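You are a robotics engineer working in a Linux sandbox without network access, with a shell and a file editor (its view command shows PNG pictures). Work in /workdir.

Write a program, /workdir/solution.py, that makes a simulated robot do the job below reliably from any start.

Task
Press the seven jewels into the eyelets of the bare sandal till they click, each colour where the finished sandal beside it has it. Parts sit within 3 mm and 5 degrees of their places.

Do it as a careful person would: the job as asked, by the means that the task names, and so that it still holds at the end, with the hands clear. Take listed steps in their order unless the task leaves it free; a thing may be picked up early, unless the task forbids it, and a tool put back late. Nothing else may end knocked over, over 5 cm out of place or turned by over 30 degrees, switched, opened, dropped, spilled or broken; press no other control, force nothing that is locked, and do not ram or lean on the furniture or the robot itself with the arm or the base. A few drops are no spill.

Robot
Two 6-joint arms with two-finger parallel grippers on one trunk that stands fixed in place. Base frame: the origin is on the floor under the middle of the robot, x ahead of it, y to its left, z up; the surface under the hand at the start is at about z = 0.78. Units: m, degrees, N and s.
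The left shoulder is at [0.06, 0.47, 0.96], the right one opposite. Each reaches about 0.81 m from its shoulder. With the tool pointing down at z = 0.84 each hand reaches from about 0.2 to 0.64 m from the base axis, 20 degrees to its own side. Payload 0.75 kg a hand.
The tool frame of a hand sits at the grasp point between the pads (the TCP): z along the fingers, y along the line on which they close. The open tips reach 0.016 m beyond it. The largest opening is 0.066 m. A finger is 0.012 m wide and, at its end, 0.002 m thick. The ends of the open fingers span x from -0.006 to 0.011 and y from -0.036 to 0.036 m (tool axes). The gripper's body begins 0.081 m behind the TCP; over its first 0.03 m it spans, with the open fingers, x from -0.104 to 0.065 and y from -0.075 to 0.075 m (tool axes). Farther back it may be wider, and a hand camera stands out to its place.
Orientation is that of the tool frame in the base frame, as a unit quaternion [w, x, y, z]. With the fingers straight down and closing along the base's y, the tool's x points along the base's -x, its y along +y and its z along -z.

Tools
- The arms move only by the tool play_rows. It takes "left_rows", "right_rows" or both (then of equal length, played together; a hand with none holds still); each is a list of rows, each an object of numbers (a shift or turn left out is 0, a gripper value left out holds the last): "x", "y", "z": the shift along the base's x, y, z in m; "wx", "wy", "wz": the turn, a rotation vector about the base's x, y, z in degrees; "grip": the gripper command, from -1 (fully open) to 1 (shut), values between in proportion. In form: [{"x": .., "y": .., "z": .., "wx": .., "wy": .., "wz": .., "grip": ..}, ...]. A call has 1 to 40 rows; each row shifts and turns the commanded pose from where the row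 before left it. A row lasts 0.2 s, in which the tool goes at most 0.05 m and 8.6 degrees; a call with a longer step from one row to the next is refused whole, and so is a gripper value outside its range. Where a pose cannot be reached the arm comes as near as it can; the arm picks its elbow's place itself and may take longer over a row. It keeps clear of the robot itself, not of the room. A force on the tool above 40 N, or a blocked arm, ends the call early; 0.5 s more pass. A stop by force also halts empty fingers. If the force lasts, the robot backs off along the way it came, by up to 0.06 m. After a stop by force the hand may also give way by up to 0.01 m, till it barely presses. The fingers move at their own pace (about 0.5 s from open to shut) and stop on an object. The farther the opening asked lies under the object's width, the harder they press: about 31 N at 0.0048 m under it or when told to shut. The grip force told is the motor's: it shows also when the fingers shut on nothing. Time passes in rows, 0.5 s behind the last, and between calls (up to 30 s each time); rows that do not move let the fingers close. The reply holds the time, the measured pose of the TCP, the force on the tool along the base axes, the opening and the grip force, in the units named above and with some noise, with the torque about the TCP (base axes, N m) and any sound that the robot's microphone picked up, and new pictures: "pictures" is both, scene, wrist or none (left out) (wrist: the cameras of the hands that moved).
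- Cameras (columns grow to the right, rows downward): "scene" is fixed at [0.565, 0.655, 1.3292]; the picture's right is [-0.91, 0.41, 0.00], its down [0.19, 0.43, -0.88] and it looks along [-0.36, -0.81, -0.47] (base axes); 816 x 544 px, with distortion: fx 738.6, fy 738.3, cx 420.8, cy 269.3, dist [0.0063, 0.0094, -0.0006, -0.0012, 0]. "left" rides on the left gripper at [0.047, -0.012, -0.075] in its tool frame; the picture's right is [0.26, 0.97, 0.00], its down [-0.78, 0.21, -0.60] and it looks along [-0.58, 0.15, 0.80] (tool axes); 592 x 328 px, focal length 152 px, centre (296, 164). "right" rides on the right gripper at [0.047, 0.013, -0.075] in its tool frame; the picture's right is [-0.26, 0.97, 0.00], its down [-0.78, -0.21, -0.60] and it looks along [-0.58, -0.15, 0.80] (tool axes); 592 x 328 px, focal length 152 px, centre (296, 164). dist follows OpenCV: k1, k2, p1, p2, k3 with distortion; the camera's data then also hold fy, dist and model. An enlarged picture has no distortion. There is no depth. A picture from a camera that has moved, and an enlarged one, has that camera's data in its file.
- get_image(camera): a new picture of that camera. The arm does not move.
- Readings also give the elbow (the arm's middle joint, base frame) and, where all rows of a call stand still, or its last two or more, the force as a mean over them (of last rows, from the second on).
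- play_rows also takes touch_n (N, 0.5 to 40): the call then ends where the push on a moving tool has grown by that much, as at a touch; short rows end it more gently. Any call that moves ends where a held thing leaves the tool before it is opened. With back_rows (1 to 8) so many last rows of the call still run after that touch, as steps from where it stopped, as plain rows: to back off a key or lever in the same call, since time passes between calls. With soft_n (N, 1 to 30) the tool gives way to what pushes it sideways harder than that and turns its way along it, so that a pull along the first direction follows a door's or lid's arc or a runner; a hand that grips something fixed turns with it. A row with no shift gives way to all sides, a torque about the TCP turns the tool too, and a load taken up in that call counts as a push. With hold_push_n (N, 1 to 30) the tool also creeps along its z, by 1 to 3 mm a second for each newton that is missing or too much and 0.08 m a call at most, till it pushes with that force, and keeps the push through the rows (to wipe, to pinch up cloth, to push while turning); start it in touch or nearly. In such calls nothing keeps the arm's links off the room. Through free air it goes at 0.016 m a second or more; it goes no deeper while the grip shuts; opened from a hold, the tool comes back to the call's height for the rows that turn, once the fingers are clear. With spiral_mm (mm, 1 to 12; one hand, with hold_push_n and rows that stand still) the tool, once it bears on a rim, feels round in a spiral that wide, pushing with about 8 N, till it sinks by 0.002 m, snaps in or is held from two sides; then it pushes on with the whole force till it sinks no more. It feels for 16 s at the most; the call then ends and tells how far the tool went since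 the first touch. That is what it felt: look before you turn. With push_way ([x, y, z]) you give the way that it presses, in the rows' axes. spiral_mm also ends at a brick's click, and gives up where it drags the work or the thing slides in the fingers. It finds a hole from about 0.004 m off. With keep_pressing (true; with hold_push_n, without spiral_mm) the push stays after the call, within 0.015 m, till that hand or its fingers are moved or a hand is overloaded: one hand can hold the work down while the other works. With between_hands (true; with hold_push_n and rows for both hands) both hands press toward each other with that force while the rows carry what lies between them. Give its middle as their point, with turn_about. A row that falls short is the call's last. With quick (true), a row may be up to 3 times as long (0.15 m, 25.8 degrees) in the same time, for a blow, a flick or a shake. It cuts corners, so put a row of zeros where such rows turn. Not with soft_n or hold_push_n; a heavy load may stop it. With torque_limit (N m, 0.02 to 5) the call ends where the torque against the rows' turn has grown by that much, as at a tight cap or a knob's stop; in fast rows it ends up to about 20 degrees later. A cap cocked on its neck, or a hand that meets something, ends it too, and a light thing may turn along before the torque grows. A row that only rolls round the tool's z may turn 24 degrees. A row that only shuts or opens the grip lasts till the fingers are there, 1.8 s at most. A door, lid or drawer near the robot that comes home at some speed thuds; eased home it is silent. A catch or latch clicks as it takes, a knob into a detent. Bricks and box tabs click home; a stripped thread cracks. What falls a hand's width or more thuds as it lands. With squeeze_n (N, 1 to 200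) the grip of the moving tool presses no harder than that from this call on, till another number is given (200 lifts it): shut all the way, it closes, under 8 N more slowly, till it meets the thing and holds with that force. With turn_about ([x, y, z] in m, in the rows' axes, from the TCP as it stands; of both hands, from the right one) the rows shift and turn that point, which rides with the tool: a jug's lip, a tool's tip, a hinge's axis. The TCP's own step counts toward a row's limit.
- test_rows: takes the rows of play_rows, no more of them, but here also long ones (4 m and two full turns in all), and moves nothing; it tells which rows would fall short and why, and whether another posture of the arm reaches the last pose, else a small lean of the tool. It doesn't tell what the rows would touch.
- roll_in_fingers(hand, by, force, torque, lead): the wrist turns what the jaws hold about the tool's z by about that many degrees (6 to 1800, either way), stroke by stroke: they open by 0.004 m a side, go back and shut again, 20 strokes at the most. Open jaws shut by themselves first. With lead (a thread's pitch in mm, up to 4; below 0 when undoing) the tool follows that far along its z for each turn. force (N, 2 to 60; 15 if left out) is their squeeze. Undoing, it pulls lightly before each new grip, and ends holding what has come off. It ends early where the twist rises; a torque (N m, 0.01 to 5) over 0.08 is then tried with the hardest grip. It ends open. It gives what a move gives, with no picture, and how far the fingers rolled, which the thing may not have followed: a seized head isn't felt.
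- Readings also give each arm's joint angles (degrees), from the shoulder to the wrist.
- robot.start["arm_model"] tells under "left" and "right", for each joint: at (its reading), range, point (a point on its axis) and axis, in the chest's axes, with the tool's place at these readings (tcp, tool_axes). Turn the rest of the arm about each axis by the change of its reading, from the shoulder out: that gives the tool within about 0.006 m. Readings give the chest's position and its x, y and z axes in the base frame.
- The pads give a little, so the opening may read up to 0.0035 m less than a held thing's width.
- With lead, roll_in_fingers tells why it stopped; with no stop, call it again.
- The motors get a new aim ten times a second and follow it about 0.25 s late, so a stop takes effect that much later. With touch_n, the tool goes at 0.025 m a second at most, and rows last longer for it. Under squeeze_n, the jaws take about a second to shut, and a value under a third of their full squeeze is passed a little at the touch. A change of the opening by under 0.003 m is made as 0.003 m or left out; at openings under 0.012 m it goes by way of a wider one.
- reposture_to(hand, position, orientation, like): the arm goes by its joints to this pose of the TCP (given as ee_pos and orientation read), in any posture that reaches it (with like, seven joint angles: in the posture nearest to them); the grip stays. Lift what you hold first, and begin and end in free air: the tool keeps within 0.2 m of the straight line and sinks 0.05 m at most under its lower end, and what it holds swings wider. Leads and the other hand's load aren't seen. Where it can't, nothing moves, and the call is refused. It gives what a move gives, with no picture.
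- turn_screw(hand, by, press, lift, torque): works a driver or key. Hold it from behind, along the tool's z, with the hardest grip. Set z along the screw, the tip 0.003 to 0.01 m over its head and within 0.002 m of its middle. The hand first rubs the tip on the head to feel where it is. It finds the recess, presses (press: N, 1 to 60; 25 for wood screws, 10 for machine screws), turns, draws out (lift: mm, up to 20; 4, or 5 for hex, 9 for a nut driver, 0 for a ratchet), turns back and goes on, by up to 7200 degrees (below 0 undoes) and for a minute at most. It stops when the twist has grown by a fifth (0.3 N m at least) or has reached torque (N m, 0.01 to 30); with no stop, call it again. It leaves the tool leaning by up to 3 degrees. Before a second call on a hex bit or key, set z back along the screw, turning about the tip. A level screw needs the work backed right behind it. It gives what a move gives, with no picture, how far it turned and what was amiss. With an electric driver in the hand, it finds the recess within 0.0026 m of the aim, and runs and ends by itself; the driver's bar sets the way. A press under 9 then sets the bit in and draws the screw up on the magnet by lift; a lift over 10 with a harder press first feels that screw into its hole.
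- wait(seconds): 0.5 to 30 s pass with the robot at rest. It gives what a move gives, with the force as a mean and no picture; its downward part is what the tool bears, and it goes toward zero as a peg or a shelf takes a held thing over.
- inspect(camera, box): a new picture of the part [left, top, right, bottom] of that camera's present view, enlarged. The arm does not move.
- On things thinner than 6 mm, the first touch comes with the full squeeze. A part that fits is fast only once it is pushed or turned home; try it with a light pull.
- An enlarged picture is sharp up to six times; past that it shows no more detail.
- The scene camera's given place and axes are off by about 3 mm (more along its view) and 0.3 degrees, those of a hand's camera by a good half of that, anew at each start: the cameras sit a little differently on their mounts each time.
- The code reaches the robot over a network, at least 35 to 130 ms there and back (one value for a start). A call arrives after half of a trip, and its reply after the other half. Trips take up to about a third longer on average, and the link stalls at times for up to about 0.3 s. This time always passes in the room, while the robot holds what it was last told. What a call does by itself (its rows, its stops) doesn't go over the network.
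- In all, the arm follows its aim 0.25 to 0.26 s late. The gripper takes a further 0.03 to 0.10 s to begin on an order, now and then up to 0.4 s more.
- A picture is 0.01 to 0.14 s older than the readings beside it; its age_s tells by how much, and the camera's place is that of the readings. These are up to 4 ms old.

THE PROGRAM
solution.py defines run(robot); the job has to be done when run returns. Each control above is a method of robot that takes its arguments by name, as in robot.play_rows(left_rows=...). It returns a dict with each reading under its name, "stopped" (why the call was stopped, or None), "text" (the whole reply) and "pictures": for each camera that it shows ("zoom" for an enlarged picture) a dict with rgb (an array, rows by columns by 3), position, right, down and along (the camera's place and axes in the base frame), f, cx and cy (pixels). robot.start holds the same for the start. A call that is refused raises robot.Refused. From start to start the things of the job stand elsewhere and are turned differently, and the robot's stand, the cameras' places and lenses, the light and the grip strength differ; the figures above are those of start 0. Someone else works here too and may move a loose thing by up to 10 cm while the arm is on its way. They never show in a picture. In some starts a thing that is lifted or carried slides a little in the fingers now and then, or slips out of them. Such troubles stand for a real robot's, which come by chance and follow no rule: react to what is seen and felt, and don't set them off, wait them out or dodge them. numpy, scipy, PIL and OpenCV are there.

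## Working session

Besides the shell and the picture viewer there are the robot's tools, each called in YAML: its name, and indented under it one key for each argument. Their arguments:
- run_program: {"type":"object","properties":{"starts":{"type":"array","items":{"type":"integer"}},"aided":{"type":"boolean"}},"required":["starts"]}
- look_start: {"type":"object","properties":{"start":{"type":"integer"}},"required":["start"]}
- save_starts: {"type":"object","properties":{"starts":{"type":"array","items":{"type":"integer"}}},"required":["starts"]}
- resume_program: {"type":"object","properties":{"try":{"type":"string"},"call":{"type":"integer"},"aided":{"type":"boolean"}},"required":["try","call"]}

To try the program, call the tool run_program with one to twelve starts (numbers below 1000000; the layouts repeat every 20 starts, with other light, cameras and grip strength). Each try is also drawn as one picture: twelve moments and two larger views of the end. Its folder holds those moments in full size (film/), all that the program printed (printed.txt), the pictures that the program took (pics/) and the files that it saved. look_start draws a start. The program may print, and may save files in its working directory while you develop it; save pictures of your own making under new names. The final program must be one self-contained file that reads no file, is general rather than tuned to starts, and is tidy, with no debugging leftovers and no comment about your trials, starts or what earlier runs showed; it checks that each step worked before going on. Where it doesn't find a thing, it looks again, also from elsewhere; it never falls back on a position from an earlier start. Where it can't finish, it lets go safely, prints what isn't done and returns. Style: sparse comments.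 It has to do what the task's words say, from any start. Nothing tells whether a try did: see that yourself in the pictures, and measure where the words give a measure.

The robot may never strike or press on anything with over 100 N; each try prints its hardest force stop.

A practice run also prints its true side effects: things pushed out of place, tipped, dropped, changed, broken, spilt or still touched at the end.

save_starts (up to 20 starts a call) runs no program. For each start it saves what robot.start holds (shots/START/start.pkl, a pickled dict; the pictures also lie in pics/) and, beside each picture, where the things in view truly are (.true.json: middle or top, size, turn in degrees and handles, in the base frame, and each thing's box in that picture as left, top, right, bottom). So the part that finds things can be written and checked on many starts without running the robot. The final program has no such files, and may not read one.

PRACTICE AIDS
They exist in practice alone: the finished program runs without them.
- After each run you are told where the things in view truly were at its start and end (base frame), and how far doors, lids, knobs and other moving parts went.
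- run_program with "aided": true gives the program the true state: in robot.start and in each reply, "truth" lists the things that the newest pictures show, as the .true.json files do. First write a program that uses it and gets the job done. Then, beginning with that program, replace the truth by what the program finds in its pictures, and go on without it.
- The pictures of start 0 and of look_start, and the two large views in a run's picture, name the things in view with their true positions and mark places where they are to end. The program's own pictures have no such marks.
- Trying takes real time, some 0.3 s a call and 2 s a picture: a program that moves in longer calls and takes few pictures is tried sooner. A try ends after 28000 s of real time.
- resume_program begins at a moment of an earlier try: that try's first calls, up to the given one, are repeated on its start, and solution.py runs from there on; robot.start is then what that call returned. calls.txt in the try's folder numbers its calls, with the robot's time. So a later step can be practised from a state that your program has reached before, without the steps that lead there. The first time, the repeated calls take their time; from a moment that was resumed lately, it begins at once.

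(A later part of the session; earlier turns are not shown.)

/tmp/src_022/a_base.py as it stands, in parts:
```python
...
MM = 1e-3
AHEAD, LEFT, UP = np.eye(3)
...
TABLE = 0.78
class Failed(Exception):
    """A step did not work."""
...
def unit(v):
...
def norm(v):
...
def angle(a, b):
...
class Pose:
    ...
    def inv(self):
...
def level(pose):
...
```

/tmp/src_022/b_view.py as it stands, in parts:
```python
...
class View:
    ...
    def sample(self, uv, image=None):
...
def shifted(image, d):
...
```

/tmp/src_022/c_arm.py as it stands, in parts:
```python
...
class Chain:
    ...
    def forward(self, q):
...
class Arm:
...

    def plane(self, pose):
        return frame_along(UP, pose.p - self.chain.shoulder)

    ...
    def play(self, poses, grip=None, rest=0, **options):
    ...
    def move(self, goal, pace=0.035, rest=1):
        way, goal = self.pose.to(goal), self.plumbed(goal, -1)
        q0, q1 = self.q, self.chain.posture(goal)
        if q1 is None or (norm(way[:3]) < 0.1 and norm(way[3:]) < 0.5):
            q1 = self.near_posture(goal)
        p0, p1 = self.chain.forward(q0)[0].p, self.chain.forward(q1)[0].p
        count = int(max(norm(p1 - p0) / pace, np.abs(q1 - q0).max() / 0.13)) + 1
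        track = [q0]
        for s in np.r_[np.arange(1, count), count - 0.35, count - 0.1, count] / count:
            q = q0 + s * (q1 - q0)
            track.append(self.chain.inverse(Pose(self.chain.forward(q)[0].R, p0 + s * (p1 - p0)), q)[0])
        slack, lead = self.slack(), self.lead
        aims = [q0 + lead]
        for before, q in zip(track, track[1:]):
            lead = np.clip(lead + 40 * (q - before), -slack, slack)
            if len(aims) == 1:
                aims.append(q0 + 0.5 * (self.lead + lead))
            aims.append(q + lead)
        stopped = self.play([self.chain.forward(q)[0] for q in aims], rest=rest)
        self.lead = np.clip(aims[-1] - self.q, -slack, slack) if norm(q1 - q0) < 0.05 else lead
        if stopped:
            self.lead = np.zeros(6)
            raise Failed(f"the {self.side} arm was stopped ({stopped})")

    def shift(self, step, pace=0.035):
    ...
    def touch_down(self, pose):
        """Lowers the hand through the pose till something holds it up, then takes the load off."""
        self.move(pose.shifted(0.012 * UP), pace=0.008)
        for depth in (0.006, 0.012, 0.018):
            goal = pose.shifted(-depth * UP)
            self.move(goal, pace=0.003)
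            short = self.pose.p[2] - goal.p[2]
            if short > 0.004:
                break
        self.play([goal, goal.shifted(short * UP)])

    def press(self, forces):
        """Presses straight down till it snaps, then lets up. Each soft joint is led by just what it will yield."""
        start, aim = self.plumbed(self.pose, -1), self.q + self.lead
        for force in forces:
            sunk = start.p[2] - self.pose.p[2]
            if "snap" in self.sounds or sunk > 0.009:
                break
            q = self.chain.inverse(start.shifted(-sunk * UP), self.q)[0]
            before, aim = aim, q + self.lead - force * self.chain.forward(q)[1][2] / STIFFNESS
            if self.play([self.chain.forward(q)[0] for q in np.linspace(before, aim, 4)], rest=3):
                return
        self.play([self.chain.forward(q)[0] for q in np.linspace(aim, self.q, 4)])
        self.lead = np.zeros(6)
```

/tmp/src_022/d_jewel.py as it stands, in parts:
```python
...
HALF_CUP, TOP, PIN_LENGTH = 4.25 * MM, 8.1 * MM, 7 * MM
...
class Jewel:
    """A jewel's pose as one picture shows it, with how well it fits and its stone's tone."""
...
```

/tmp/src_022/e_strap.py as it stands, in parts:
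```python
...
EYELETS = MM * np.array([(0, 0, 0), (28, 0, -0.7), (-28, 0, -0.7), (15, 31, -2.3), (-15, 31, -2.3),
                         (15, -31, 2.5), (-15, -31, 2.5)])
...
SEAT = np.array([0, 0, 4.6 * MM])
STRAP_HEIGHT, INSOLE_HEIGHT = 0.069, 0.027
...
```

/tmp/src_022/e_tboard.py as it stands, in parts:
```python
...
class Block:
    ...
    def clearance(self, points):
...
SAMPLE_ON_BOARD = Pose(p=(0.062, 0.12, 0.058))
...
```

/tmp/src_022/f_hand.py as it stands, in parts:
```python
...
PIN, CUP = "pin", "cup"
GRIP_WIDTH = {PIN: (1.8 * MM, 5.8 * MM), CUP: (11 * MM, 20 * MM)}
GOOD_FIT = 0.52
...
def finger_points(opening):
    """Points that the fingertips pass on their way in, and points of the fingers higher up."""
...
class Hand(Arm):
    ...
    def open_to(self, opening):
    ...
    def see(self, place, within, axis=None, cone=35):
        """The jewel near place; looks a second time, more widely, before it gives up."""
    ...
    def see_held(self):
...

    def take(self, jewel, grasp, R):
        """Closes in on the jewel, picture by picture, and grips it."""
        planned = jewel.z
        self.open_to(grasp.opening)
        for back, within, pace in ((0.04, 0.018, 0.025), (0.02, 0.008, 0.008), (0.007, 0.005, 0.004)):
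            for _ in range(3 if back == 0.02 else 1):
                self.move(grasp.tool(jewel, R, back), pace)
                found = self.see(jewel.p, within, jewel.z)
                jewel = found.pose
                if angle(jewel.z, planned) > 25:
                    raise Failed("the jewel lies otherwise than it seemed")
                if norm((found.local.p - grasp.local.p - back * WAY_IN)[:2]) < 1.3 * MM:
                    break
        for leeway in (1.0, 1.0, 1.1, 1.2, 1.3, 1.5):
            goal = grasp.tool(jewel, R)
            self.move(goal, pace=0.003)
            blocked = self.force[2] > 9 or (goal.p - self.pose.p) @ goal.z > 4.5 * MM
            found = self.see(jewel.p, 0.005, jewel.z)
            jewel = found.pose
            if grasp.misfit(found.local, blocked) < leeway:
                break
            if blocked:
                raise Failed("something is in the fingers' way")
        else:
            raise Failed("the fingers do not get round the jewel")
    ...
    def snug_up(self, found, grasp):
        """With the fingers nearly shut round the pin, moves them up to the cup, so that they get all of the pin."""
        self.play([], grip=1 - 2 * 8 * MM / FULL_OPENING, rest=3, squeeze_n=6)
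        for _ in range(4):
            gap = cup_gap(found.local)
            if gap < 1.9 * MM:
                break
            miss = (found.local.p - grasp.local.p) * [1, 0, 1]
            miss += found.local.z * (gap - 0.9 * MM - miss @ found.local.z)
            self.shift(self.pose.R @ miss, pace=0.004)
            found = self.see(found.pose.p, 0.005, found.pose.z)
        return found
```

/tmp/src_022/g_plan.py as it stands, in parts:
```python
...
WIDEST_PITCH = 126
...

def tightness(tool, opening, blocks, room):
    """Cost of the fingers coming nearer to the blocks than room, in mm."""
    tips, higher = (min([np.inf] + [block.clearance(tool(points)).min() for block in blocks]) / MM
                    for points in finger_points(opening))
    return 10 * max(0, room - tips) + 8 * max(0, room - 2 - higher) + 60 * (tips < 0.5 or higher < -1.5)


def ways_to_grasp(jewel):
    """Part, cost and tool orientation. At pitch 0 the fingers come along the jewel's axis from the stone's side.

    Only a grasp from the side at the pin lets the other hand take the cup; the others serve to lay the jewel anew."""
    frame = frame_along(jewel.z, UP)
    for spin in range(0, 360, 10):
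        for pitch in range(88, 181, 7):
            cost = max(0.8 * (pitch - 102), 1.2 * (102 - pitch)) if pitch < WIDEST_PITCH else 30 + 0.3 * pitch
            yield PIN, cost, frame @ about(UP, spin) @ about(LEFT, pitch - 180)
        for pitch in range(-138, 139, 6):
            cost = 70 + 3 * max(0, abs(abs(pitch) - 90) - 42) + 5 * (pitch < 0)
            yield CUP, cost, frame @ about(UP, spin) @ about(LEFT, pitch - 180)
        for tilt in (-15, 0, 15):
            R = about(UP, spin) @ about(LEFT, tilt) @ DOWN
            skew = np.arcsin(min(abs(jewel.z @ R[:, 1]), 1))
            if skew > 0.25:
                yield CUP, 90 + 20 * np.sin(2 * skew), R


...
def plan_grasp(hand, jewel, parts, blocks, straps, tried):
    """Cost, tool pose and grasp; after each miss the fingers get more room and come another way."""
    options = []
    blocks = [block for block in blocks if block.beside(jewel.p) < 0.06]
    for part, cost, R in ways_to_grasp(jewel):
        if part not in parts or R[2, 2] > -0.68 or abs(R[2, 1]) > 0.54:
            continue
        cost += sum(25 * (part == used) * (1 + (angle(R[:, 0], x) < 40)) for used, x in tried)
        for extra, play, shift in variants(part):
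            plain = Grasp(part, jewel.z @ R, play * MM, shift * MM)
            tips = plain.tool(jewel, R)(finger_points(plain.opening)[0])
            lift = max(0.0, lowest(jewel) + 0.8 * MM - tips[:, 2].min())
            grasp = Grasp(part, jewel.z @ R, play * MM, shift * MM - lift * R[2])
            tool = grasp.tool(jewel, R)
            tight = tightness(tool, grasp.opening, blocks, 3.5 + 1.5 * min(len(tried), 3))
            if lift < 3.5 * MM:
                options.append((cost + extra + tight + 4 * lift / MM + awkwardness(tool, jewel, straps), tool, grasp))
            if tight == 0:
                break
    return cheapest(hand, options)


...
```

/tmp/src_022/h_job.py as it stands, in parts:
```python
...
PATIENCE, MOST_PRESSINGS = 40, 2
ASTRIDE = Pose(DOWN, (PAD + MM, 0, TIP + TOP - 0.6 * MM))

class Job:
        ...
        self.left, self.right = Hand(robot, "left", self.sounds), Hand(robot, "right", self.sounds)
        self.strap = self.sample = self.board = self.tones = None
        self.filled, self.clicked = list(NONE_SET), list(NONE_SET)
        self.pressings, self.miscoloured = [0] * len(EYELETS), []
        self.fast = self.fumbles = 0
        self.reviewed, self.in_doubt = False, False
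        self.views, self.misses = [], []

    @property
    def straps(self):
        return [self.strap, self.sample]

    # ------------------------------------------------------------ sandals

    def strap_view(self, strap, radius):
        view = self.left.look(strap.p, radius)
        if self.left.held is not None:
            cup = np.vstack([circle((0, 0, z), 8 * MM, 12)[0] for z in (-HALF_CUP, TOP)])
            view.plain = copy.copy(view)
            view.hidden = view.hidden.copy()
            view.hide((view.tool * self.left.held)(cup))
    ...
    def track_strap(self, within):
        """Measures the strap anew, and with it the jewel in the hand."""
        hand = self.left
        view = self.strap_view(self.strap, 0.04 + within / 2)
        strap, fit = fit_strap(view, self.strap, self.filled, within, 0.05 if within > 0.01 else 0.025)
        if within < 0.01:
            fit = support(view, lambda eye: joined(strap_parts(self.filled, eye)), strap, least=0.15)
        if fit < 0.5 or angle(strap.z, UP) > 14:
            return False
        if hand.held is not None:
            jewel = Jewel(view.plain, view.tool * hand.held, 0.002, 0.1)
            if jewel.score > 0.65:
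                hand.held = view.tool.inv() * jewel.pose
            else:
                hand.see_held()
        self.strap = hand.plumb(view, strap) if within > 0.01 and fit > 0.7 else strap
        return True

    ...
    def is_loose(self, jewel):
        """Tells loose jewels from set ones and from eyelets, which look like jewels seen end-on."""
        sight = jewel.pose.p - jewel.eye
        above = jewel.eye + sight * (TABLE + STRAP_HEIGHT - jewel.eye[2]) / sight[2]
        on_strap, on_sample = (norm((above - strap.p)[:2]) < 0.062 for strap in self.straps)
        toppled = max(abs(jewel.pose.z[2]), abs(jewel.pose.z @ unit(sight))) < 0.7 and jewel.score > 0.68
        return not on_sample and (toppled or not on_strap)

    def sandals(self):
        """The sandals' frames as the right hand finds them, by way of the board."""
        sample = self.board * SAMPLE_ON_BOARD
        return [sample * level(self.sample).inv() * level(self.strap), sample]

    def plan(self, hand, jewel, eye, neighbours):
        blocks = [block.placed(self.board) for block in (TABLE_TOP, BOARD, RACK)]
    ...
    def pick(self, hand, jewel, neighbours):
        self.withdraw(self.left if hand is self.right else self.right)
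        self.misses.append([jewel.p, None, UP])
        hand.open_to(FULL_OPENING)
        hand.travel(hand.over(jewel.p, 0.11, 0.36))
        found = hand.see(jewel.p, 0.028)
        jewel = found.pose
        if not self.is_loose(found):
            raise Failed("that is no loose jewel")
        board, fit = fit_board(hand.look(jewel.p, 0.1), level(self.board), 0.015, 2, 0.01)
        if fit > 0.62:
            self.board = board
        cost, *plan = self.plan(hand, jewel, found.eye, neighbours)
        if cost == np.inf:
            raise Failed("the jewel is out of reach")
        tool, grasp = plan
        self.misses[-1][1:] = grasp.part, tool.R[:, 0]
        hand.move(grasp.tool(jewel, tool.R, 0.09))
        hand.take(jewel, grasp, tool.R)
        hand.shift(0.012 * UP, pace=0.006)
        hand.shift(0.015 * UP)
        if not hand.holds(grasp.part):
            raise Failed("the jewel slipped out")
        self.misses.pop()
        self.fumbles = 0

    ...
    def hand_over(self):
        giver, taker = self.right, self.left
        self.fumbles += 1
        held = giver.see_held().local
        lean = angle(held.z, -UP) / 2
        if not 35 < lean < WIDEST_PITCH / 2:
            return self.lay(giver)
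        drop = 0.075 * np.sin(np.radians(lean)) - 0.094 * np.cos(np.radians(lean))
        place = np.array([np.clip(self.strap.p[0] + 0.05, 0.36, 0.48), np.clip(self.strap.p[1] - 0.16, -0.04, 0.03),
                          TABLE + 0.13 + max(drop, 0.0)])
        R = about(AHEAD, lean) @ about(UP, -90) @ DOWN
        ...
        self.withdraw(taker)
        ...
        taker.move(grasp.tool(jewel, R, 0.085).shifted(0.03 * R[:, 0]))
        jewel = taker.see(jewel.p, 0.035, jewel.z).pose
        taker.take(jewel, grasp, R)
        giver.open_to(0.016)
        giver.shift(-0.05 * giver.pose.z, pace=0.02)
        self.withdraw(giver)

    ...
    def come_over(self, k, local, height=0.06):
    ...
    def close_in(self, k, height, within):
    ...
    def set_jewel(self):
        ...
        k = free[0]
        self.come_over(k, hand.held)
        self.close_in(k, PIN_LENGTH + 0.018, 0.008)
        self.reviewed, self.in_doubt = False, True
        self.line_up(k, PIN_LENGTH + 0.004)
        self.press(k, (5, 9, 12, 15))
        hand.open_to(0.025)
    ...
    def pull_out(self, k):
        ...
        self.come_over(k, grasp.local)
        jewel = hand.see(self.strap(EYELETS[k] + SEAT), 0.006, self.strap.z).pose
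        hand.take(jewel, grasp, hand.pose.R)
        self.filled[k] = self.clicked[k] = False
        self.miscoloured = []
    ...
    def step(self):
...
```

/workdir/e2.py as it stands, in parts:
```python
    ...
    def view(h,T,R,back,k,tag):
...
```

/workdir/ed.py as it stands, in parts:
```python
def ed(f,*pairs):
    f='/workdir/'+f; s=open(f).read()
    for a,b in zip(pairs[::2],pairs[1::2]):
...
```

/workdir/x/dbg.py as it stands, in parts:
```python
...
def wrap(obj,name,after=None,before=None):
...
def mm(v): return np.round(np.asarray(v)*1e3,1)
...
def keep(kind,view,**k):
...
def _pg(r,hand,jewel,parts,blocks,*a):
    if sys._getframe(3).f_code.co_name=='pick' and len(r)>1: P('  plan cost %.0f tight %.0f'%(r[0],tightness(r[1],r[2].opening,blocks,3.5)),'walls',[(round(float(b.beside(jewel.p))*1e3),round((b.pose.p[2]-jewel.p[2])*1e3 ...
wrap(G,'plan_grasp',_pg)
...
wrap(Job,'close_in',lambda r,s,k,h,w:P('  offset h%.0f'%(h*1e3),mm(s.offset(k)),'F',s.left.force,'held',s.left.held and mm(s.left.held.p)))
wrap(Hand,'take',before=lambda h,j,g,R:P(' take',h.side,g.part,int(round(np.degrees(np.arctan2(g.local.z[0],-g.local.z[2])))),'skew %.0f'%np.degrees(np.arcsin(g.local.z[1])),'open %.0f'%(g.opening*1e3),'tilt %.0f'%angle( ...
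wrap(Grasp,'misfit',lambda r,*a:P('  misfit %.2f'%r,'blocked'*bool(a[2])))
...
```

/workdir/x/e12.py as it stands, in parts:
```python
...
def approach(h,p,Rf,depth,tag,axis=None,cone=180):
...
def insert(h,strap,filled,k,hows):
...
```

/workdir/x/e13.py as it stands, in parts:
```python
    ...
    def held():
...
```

```bash
cd /workdir && cat ed.py && cat > /tmp/e1.py <<'EOF'
import sys; sys.path.insert(0,'/workdir')
from ed import ed
ed('src/c_arm.py',
'''        self.lead = np.clip(aims[-1] - self.q, -slack, slack) if norm(q1 - q0) < 0.05 else lead
''','''        self.lead = np.clip(aims[-1] - self.q, -slack, slack) if norm(q1 - q0) < 0.05 else lead
        if self.grounded:
            self.lead = aims[-1] - self.q
''',
'''    def plane(self, pose):''','''    @property
    def grounded(self):
        return self.force[2] > 9

    def plane(self, pose):''',
'''        for depth in (0.006, 0.012, 0.018):
            goal = pose.shifted(-depth * UP)
            self.move(goal, pace=0.003)
            short = self.pose.p[2] - goal.p[2]
            if short > 0.004:
                break
        self.play([goal, goal.shifted(short * UP)])
''','''        for depth in (0.004, 0.008, 0.012, 0.016):
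            goal = pose.shifted(-depth * UP)
            self.move(goal, pace=0.003)
            if self.grounded or self.pose.p[2] - goal.p[2] > 0.004:
                break
        self.let_up(self.q + self.lead)

    def let_up(self, aim):
        self.play([self.chain.forward(q)[0] for q in np.linspace(aim, self.q, 4)])
        self.lead = np.zeros(6)
''',
'''        self.play([self.chain.forward(q)[0] for q in np.linspace(aim, self.q, 4)])
        self.lead = np.zeros(6)
''' .replace('XX','') + '','''@@KEEP@@''') if False else None
EOF
python3 - <<'EOF'
import sys; sys.path.insert(0,'/workdir')
from ed import ed
ed('src/c_arm.py',
'''                return
        self.play([self.chain.forward(q)[0] for q in np.linspace(aim, self.q, 4)])
        self.lead = np.zeros(6)
''','''                return
        self.let_up(aim)

    def let_up(self, aim):
        self.play([self.chain.forward(q)[0] for q in np.linspace(aim, self.q, 4)])
        self.lead = np.zeros(6)
''',
'''        self.lead = np.clip(aims[-1] - self.q, -slack, slack) if norm(q1 - q0) < 0.05 else lead
''','''        self.lead = aims[-1] - self.q
        if not self.grounded:
            self.lead = np.clip(self.lead, -slack, slack) if norm(q1 - q0) < 0.05 else lead
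''',
'''    def plane(self, pose):''','''    @property
    def grounded(self):
        return self.force[2] > 9

    def plane(self, pose):''',
'''        for depth in (0.006, 0.012, 0.018):
            goal = pose.shifted(-depth * UP)
            self.move(goal, pace=0.003)
            short = self.pose.p[2] - goal.p[2]
            if short > 0.004:
                break
        self.play([goal, goal.shifted(short * UP)])
''','''        for depth in (0.004, 0.008, 0.012, 0.016):
            goal = pose.shifted(-depth * UP)
            self.move(goal, pace=0.003)
            if self.grounded or self.pose.p[2] - goal.p[2] > 0.004:
                break
        self.let_up(self.q + self.lead)
''')
ed('src/f_hand.py',
'GRIP_WIDTH = {PIN: (1.8 * MM,','GRIP_WIDTH = {PIN: (2.6 * MM,',
'''    def take(self, jewel, grasp, R):
        """Closes in on the jewel, picture by picture, and grips it."""
        planned = jewel.z
        self.open_to(grasp.opening)
        for back, within, pace in ((0.04, 0.018, 0.025), (0.02, 0.008, 0.008), (0.007, 0.005, 0.004)):
            for _ in range(3 if back == 0.02 else 1):
                self.move(grasp.tool(jewel, R, back), pace)
                found = self.see(jewel.p, within, jewel.z)
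                jewel = found.pose
                if angle(jewel.z, planned) > 25:
''','''    def approach(self, jewel, grasp, R):
        """Comes within a short way of the grasp; the jewel's pose as it shows from there."""
        self.open_to(grasp.opening)
        self.move(grasp.tool(jewel, R, 0.04), 0.025)
        return self.see(jewel.p, 0.018, jewel.z).pose

    def take(self, jewel, grasp, R):
        """Closes in on the jewel, picture by picture, and grips it."""
        planned = jewel.z
        for back, within, pace, tries in ((0.02, 0.008, 0.008, 3), (0.007, 0.005, 0.004, 1)):
            for _ in range(tries):
                self.move(grasp.tool(jewel, R, back), pace)
                found = self.see(jewel.p, within, jewel.z)
                jewel = found.pose
                if angle(jewel.z, planned) > 18:
''',
'blocked = self.force[2] > 9 or','blocked = self.grounded or',
'''            self.shift(self.pose.R @ miss, pace=0.004)
''','''            step = self.pose.R @ miss
            step[2] = max(step[2], 0.0) if self.grounded else step[2]
            self.shift(step, pace=0.004)
''')
ed('src/g_plan.py',
'''def tightness(tool, opening, blocks, room):
    """Cost of the fingers coming nearer to the blocks than room, in mm."""
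    tips, higher = (min([np.inf] + [block.clearance(tool(points)).min() for block in blocks]) / MM
                    for points in finger_points(opening))
    return 10 * max(0, room - tips) + 8 * max(0, room - 2 - higher) + 60 * (tips < 0.5 or higher < -1.5)
''','''def tightness(tool, grasp, eye, blocks, room):
    """Cost of the fingers coming nearer to the blocks than room, in mm, and of blocks that hide the jewel."""
    sight = grasp.local.p + np.outer((0.012, 0.02, 0.03, 0.045), unit(eye - grasp.local.p))
    tips, higher, seen = (min([np.inf] + [block.clearance(tool(points)).min() for block in blocks]) / MM
                          for points in (*finger_points(grasp.opening), sight))
    touching = tips < 0.5 or higher < -1.5
    return 10 * max(0, room - tips) + 8 * max(0, room - 2 - higher) + 60 * touching + 5 * max(0, 3 - seen)
''',
'tightness(tool, grasp.opening, blocks, 3.5','tightness(tool, grasp, hand.mount.p, blocks, 3.5',
'if pitch < WIDEST_PITCH else 30 + 0.3 * pitch','if pitch < WIDEST_PITCH else 1.5 * pitch - 100')
ed('src/h_job.py',
'''            jewel = Jewel(view.plain, view.tool * hand.held, 0.002, 0.1)
            if jewel.score > 0.65:
                hand.held = view.tool.inv() * jewel.pose
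            else:
                hand.see_held()
''','''            # An eyelet behind the jewel would falsify its distance, so that is kept.
            jewel = Jewel(view.plain, view.tool * hand.held, 0.0002, 0.01, (1.0, 0.6, 0.4, 0.4))
            if jewel.fit > 0.4:
                hand.held = view.tool.inv() * jewel.pose
''',
'''        self.come_over(k, hand.held)
        self.close_in(k, PIN_LENGTH + 0.018, 0.008)
''','''        self.come_over(k, hand.held)
        hand.see_held()
        hand.held = hand.held.shifted(LOOKS_FARTHER * (hand.mount.p - hand.held.p))
        self.close_in(k, PIN_LENGTH + 0.018, 0.008)
''',
'''ASTRIDE = Pose(''','''LOOKS_FARTHER = 0.015
ASTRIDE = Pose(''',
'''        cost, *plan = self.plan(hand, jewel, found.eye, neighbours)
        if cost == np.inf:
            raise Failed("the jewel is out of reach")
        tool, grasp = plan
        self.misses[-1][1:] = grasp.part, tool.R[:, 0]
        hand.move(grasp.tool(jewel, tool.R, 0.09))
        hand.take(jewel, grasp, tool.R)
''','''        for _ in range(3):
            cost, *plan = self.plan(hand, jewel, found.eye, neighbours)
            if cost == np.inf:
                raise Failed("the jewel is out of reach")
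            tool, grasp = plan
            self.misses[-1][1:] = grasp.part, tool.R[:, 0]
            hand.move(grasp.tool(jewel, tool.R, 0.09))
            near = hand.approach(jewel, grasp, tool.R)
            if angle(near.z, jewel.z) < 10:
                break
            jewel, self.misses[-1][1] = Pose(near.R, jewel.p), None
            hand.shift(-0.05 * hand.pose.z)
        else:
            raise Failed("it is not clear how the jewel lies")
        hand.take(near, grasp, tool.R)
''',
'''        jewel = taker.see(jewel.p, 0.035, jewel.z).pose
        taker.take(jewel, grasp, R)
''','''        jewel = Pose(jewel.R, taker.see(jewel.p, 0.035, jewel.z).pose.p)
        taker.take(taker.approach(jewel, grasp, R), grasp, R)
''',
'''        jewel = hand.see(self.strap(EYELETS[k] + SEAT), 0.006, self.strap.z).pose
        hand.take(jewel, grasp, hand.pose.R)
''','''        jewel, R = hand.see(self.strap(EYELETS[k] + SEAT), 0.006, self.strap.z).pose, hand.pose.R
        hand.take(hand.approach(jewel, grasp, R), grasp, R)
''',
'''        sample = self.board * SAMPLE_ON_BOARD
''','''        sample = self.board * SAMPLE_ON_BOARD
        if norm(sample.p - self.sample.p) > 0.04:
            return [level(strap) for strap in self.straps]
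''',
'''        on_strap, on_sample = (norm((above - strap.p)[:2]) < 0.062 for strap in self.straps)
''','''        on_strap, on_sample = (norm((above - strap.p)[:2]) < 0.062 for strap in self.straps)
        on_strap |= norm(sight) < 0.2 and jewel.pose.p[2] > TABLE + STRAP_HEIGHT - 0.012
''')
ed('x/dbg.py','tightness(r[1],r[2].opening,blocks,3.5)','tightness(r[1],r[2],hand.mount.p,blocks,3.5)',
"wrap(Hand,'take',before","wrap(Hand,'approach',before")
EOF
cat p2.py; cat build.py
```

```text
def ed(f,*pairs):
    f='/workdir/'+f; s=open(f).read()
    for a,b in zip(pairs[::2],pairs[1::2]):
        assert s.count(a)==1,(f,s.count(a),a[:70])
        s=s.replace(a,b)
    open(f,'w').write(s)
exec(open('dev.py').read())
class Rb: pass
for s in range(20):
    r=Rb(); r.start=pickle.load(open(f'shots/{s}/start.pkl','rb')); L,R=Hand(r,'left',[]),Hand(r,'right',[])
    B,J,T=truth(s); board=Pose(p=B)
    straps=[Pose(np.eye(3),B+[-.062,.122,.058]),Pose(np.eye(3),B+[.062,.122,.058])]
    blocks=[b.placed(board) for b in(TABLE_TOP,BOARD,RACK)]+[b.placed(p) for p in straps for b in SANDAL]
    out=[]; t0=time.time()
    for t in J:
        j=Pose(about(UP,t['yaw'])@about(LEFT,t['tilt']),t['centre'])
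        j=j.shifted(j.z*1.575e-3)
        bl=blocks_round(j,j.p+[-.03,0,.2],blocks)
        b=plan_grasp(R,j,(PIN,CUP),bl,straps,[])
        out.append('%d:'%t['tilt']+('none%s'%(t['centre'],) if len(b)==1 else '%s%d%s/%.0f t%.0f c%.0f'%(b[2].part[0],round(np.degrees(np.arctan2(b[2].local.z[0],-b[2].local.z[2]))),'~%.0f'%np.degrees(np.arcsin(b[2].local.z[1])) if abs(b[2].local.z[1])>.1 else '',b[2].opening*1e3,angle(b[1].z,-UP),b[0])))
        if len(b)>1:
            ti=tightness(b[1],b[2].opening,bl,3.5)
            if ti>0: out[-1]+=' T%.0f'%ti
        if len(b)>1 and (b[2].part==CUP or angle(b[2].local.z,-UP)>126):
            R.held=b[2].local; l=plan_laying(R,B+[-.02,-.32,0],straps); out[-1]+='>%.0f'%angle((l[1]*R.held).z,UP)
    print(s,'|'.join(out),'%.1fs'%(time.time()-t0))
import glob,sys
s=''.join(open(f).read() for f in sorted(glob.glob('/workdir/src/*.py')) if len(sys.argv)<2 or 'z_' not in f)
if len(sys.argv)>1: s+='\n\n'+open('/workdir/x/lib.py').read()+''.join('\n\n'+open(f).read() for f in sys.argv[1:])
compile(s,'solution','exec')
open('/workdir/solution.py','w').write(s)
```

```bash
cd /workdir && sed -i 's/tightness(b\[1\],b\[2\].opening,bl,3.5)/tightness(b[1],b[2],R.mount.p,bl,3.5)/' p2.py && python3 p2.py && python3 - <<'EOF'
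import glob,pickle,collections,numpy as np
D=collections.defaultdict(list)
for d in glob.glob('/workdir/runs/022_*'):
    for k in pickle.load(open(d+'/keep.pkl','rb')):
        if k['kind']=='move': D[k['by']].append(k['F'][2])
for n,v in D.items(): v=np.array(v); print(n,len(v),np.percentile(v,[1,50,95,99,100]).round(1),(v>9).sum())
EOF
```

```text
0 90:p102/15 t12 c10|90:p102/11 t12 c50 T33|90:p102/15 t12 c10|90:c90/22 t0 c81>90|90:p109/11 t21 c53|50:c-54/24 t4 c78>80|0:c-42/24 t42 c150>75 3.5s
1 0:c-42/24 t42 c150>75|90:p88/15 t2 c28|0:c-42/24 t42 c150>75|0:c-42/24 t42 c150>75|90:p88/11 t2 c36|90:p102/15 t12 c10|0:c-42/24 t42 c150>75 2.2s
2 0:c-42/24 t42 c150>75|90:p95/15 t5 c12|90:p102/15 t12 c10|90:p102/15 t12 c10|90:p95/15 t30 c78|90:p102/15 t23 c45|90:p116/11 t39 c107 2.9s
3 90:c84/22 t6 c97 T11>90|90:p102/15 t12 c10|90:p102/15 t12 c10|0:c-42/24 t42 c150>75|90:p102/15 t12 c10|90:p88/15 t2 c18|0:c-42/24 t42 c150>75 2.6s
4 90:p102/15 t12 c10|90:p102/15 t12 c10|180:c138/24 t42 c135>110|90:p102/11 t12 c18|90:p109/15 t21 c36|0:c-42/24 t42 c150>75|90:p102/15 t12 c17 2.6s
5 0:c-42/24 t42 c150>75|90:p102/15 t12 c10|90:p102/11 t12 c16 T2|90:c84/22 t6 c100 T14>90|90:p88/15 t10 c35|90:p102/15 t12 c14|0:c-42/24 t42 c150>75 2.9s
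6 0:c-42/24 t42 c150>75|90:p102/11 t12 c14|90:p102/15 t12 c10|180:c138/24 t42 c139>110|180:c138/24 t42 c135>110|90:p102/15 t12 c10|90:p88/15 t10 c35 2.4s
7 90:p102/15 t12 c10|90:c90/24 t0 c74>90|90:p102/15 t12 c10|90:p102/15 t12 c10|90:c90/24 t0 c70>90|90:p95/11 t21 c58 T1|90:p109/15 t19 c21 3.1s
8 90:p102/11 t12 c16 T3|144:p109/15 t35 c34|90:p102/15 t12 c10|90:p95/15 t5 c12|90:p102/15 t12 c10|90:p102/15 t12 c10|90:p102/11 t16 c48 T16 3.2s
9 90:p102/15 t12 c10|90:p102/15 t12 c10|90:p102/15 t12 c10|90:c90/24 t0 c70>90|90:p102/15 t12 c10|0:c-42/24 t42 c150>75|0:c-42/24 t42 c150>75 2.3s
10 90:p102/15 t12 c11|122:c114/24 t8 c78 T1>90|90:p102/15 t12 c10|0:c-42/24 t42 c150>75|144:p109/15 t38 c56 T3|90:c90/24 t0 c70>90|90:c96/24 t6 c77>90 3.6s
11 90:p102/15 t12 c10|180:c138/24 t42 c135>110|90:p102/15 t12 c10|90:p102/15 t12 c10|90:c90/24 t20 c113>90|0:c-42/24 t42 c150>75|90:c105~-62/28 t15 c166 T1>90 3.6s
12 90:p102/15 t12 c10|90:p102/11 t16 c43 T11|90:p102/15 t12 c10|90:p102/15 t12 c10|90:p102/15 t16 c33|90:p102/11 t12 c59 T36|0:c-42/24 t42 c150>75 2.7s
13 90:p102/15 t12 c10|90:p102/15 t12 c10|90:p102/11 t12 c29 T11|90:c90/24 t0 c70>90|90:p95/15 t5 c12|180:c138/24 t42 c135>110|0:c-42/24 t42 c150>75 3.0s
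14 90:p102/15 t12 c10|0:c-42/24 t42 c150>75|0:c-42/24 t42 c150>75|90:p102/15 t16 c24|90:c90/24 t0 c70>90|0:c-42/24 t42 c150>75|0:c-42/24 t42 c150>75 2.2s
15 90:p102/15 t16 c24|90:p102/15 t12 c10|0:c-42/24 t42 c150>75|90:p102/15 t12 c10|90:p102/11 t12 c18|90:c90/24 t0 c70>90|180:c138/24 t42 c135>110 3.0s
16 90:p102/15 t16 c24|180:c138/24 t42 c135>110|90:p102/15 t16 c24|90:p102/15 t12 c10|90:p102/15 t12 c18|0:c-42/24 t42 c150>75|0:c-42/24 t42 c150>75 2.3s
17 90:p102/11 t12 c28 T10|90:p102/11 t12 c16 T3|90:c90/22 t0 c75 T0>90|90:c90/22 t0 c82 T1>90|90:p102/15 t12 c10|90:p88/15 t2 c28|90:c108/24 t18 c93>90 4.3s
18 90:p102/15 t12 c11 T2|90:c-90~34/26 t0 c109>90|90:p102/15 t12 c10|90:p102/15 t12 c10|90:p109/15 t35 c96|90:p102/15 t12 c14 T0|0:c-42/24 t42 c150>75 3.0s
19 90:p102/15 t12 c10|0:c-42/24 t42 c150>75|0:c-42/24 t42 c150>75|90:p102/11 t12 c35 T17|90:p102/15 t12 c10|90:p102/15 t12 c10|0:c-42/24 t42 c150>75 2.7s
calibrate 12 [0.6 1.8 3.8 4.5 4.7] 0
travel 684 [-7.7 -2.   4.   4.7 13.8] 1
pick 94 [-3.8 -0.8  2.4  3.9  4.1] 0
take 746 [-6.5  2.1  6.2  9.9 25.5] 11
shift 404 [-7.7 -5.8 12.  22.  34.7] 37
hand_over 43 [-0.3  1.4  2.3  2.5  2.6] 0
close_in 323 [-5.3  2.   6.5 10.4 16.7] 8
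touch_down 76 [ 2.5  8.3 24.3 26.9 27.4] 37
```

```bash
cd /workdir && python3 build.py x/dbg.py
```

```text
(no output)
```

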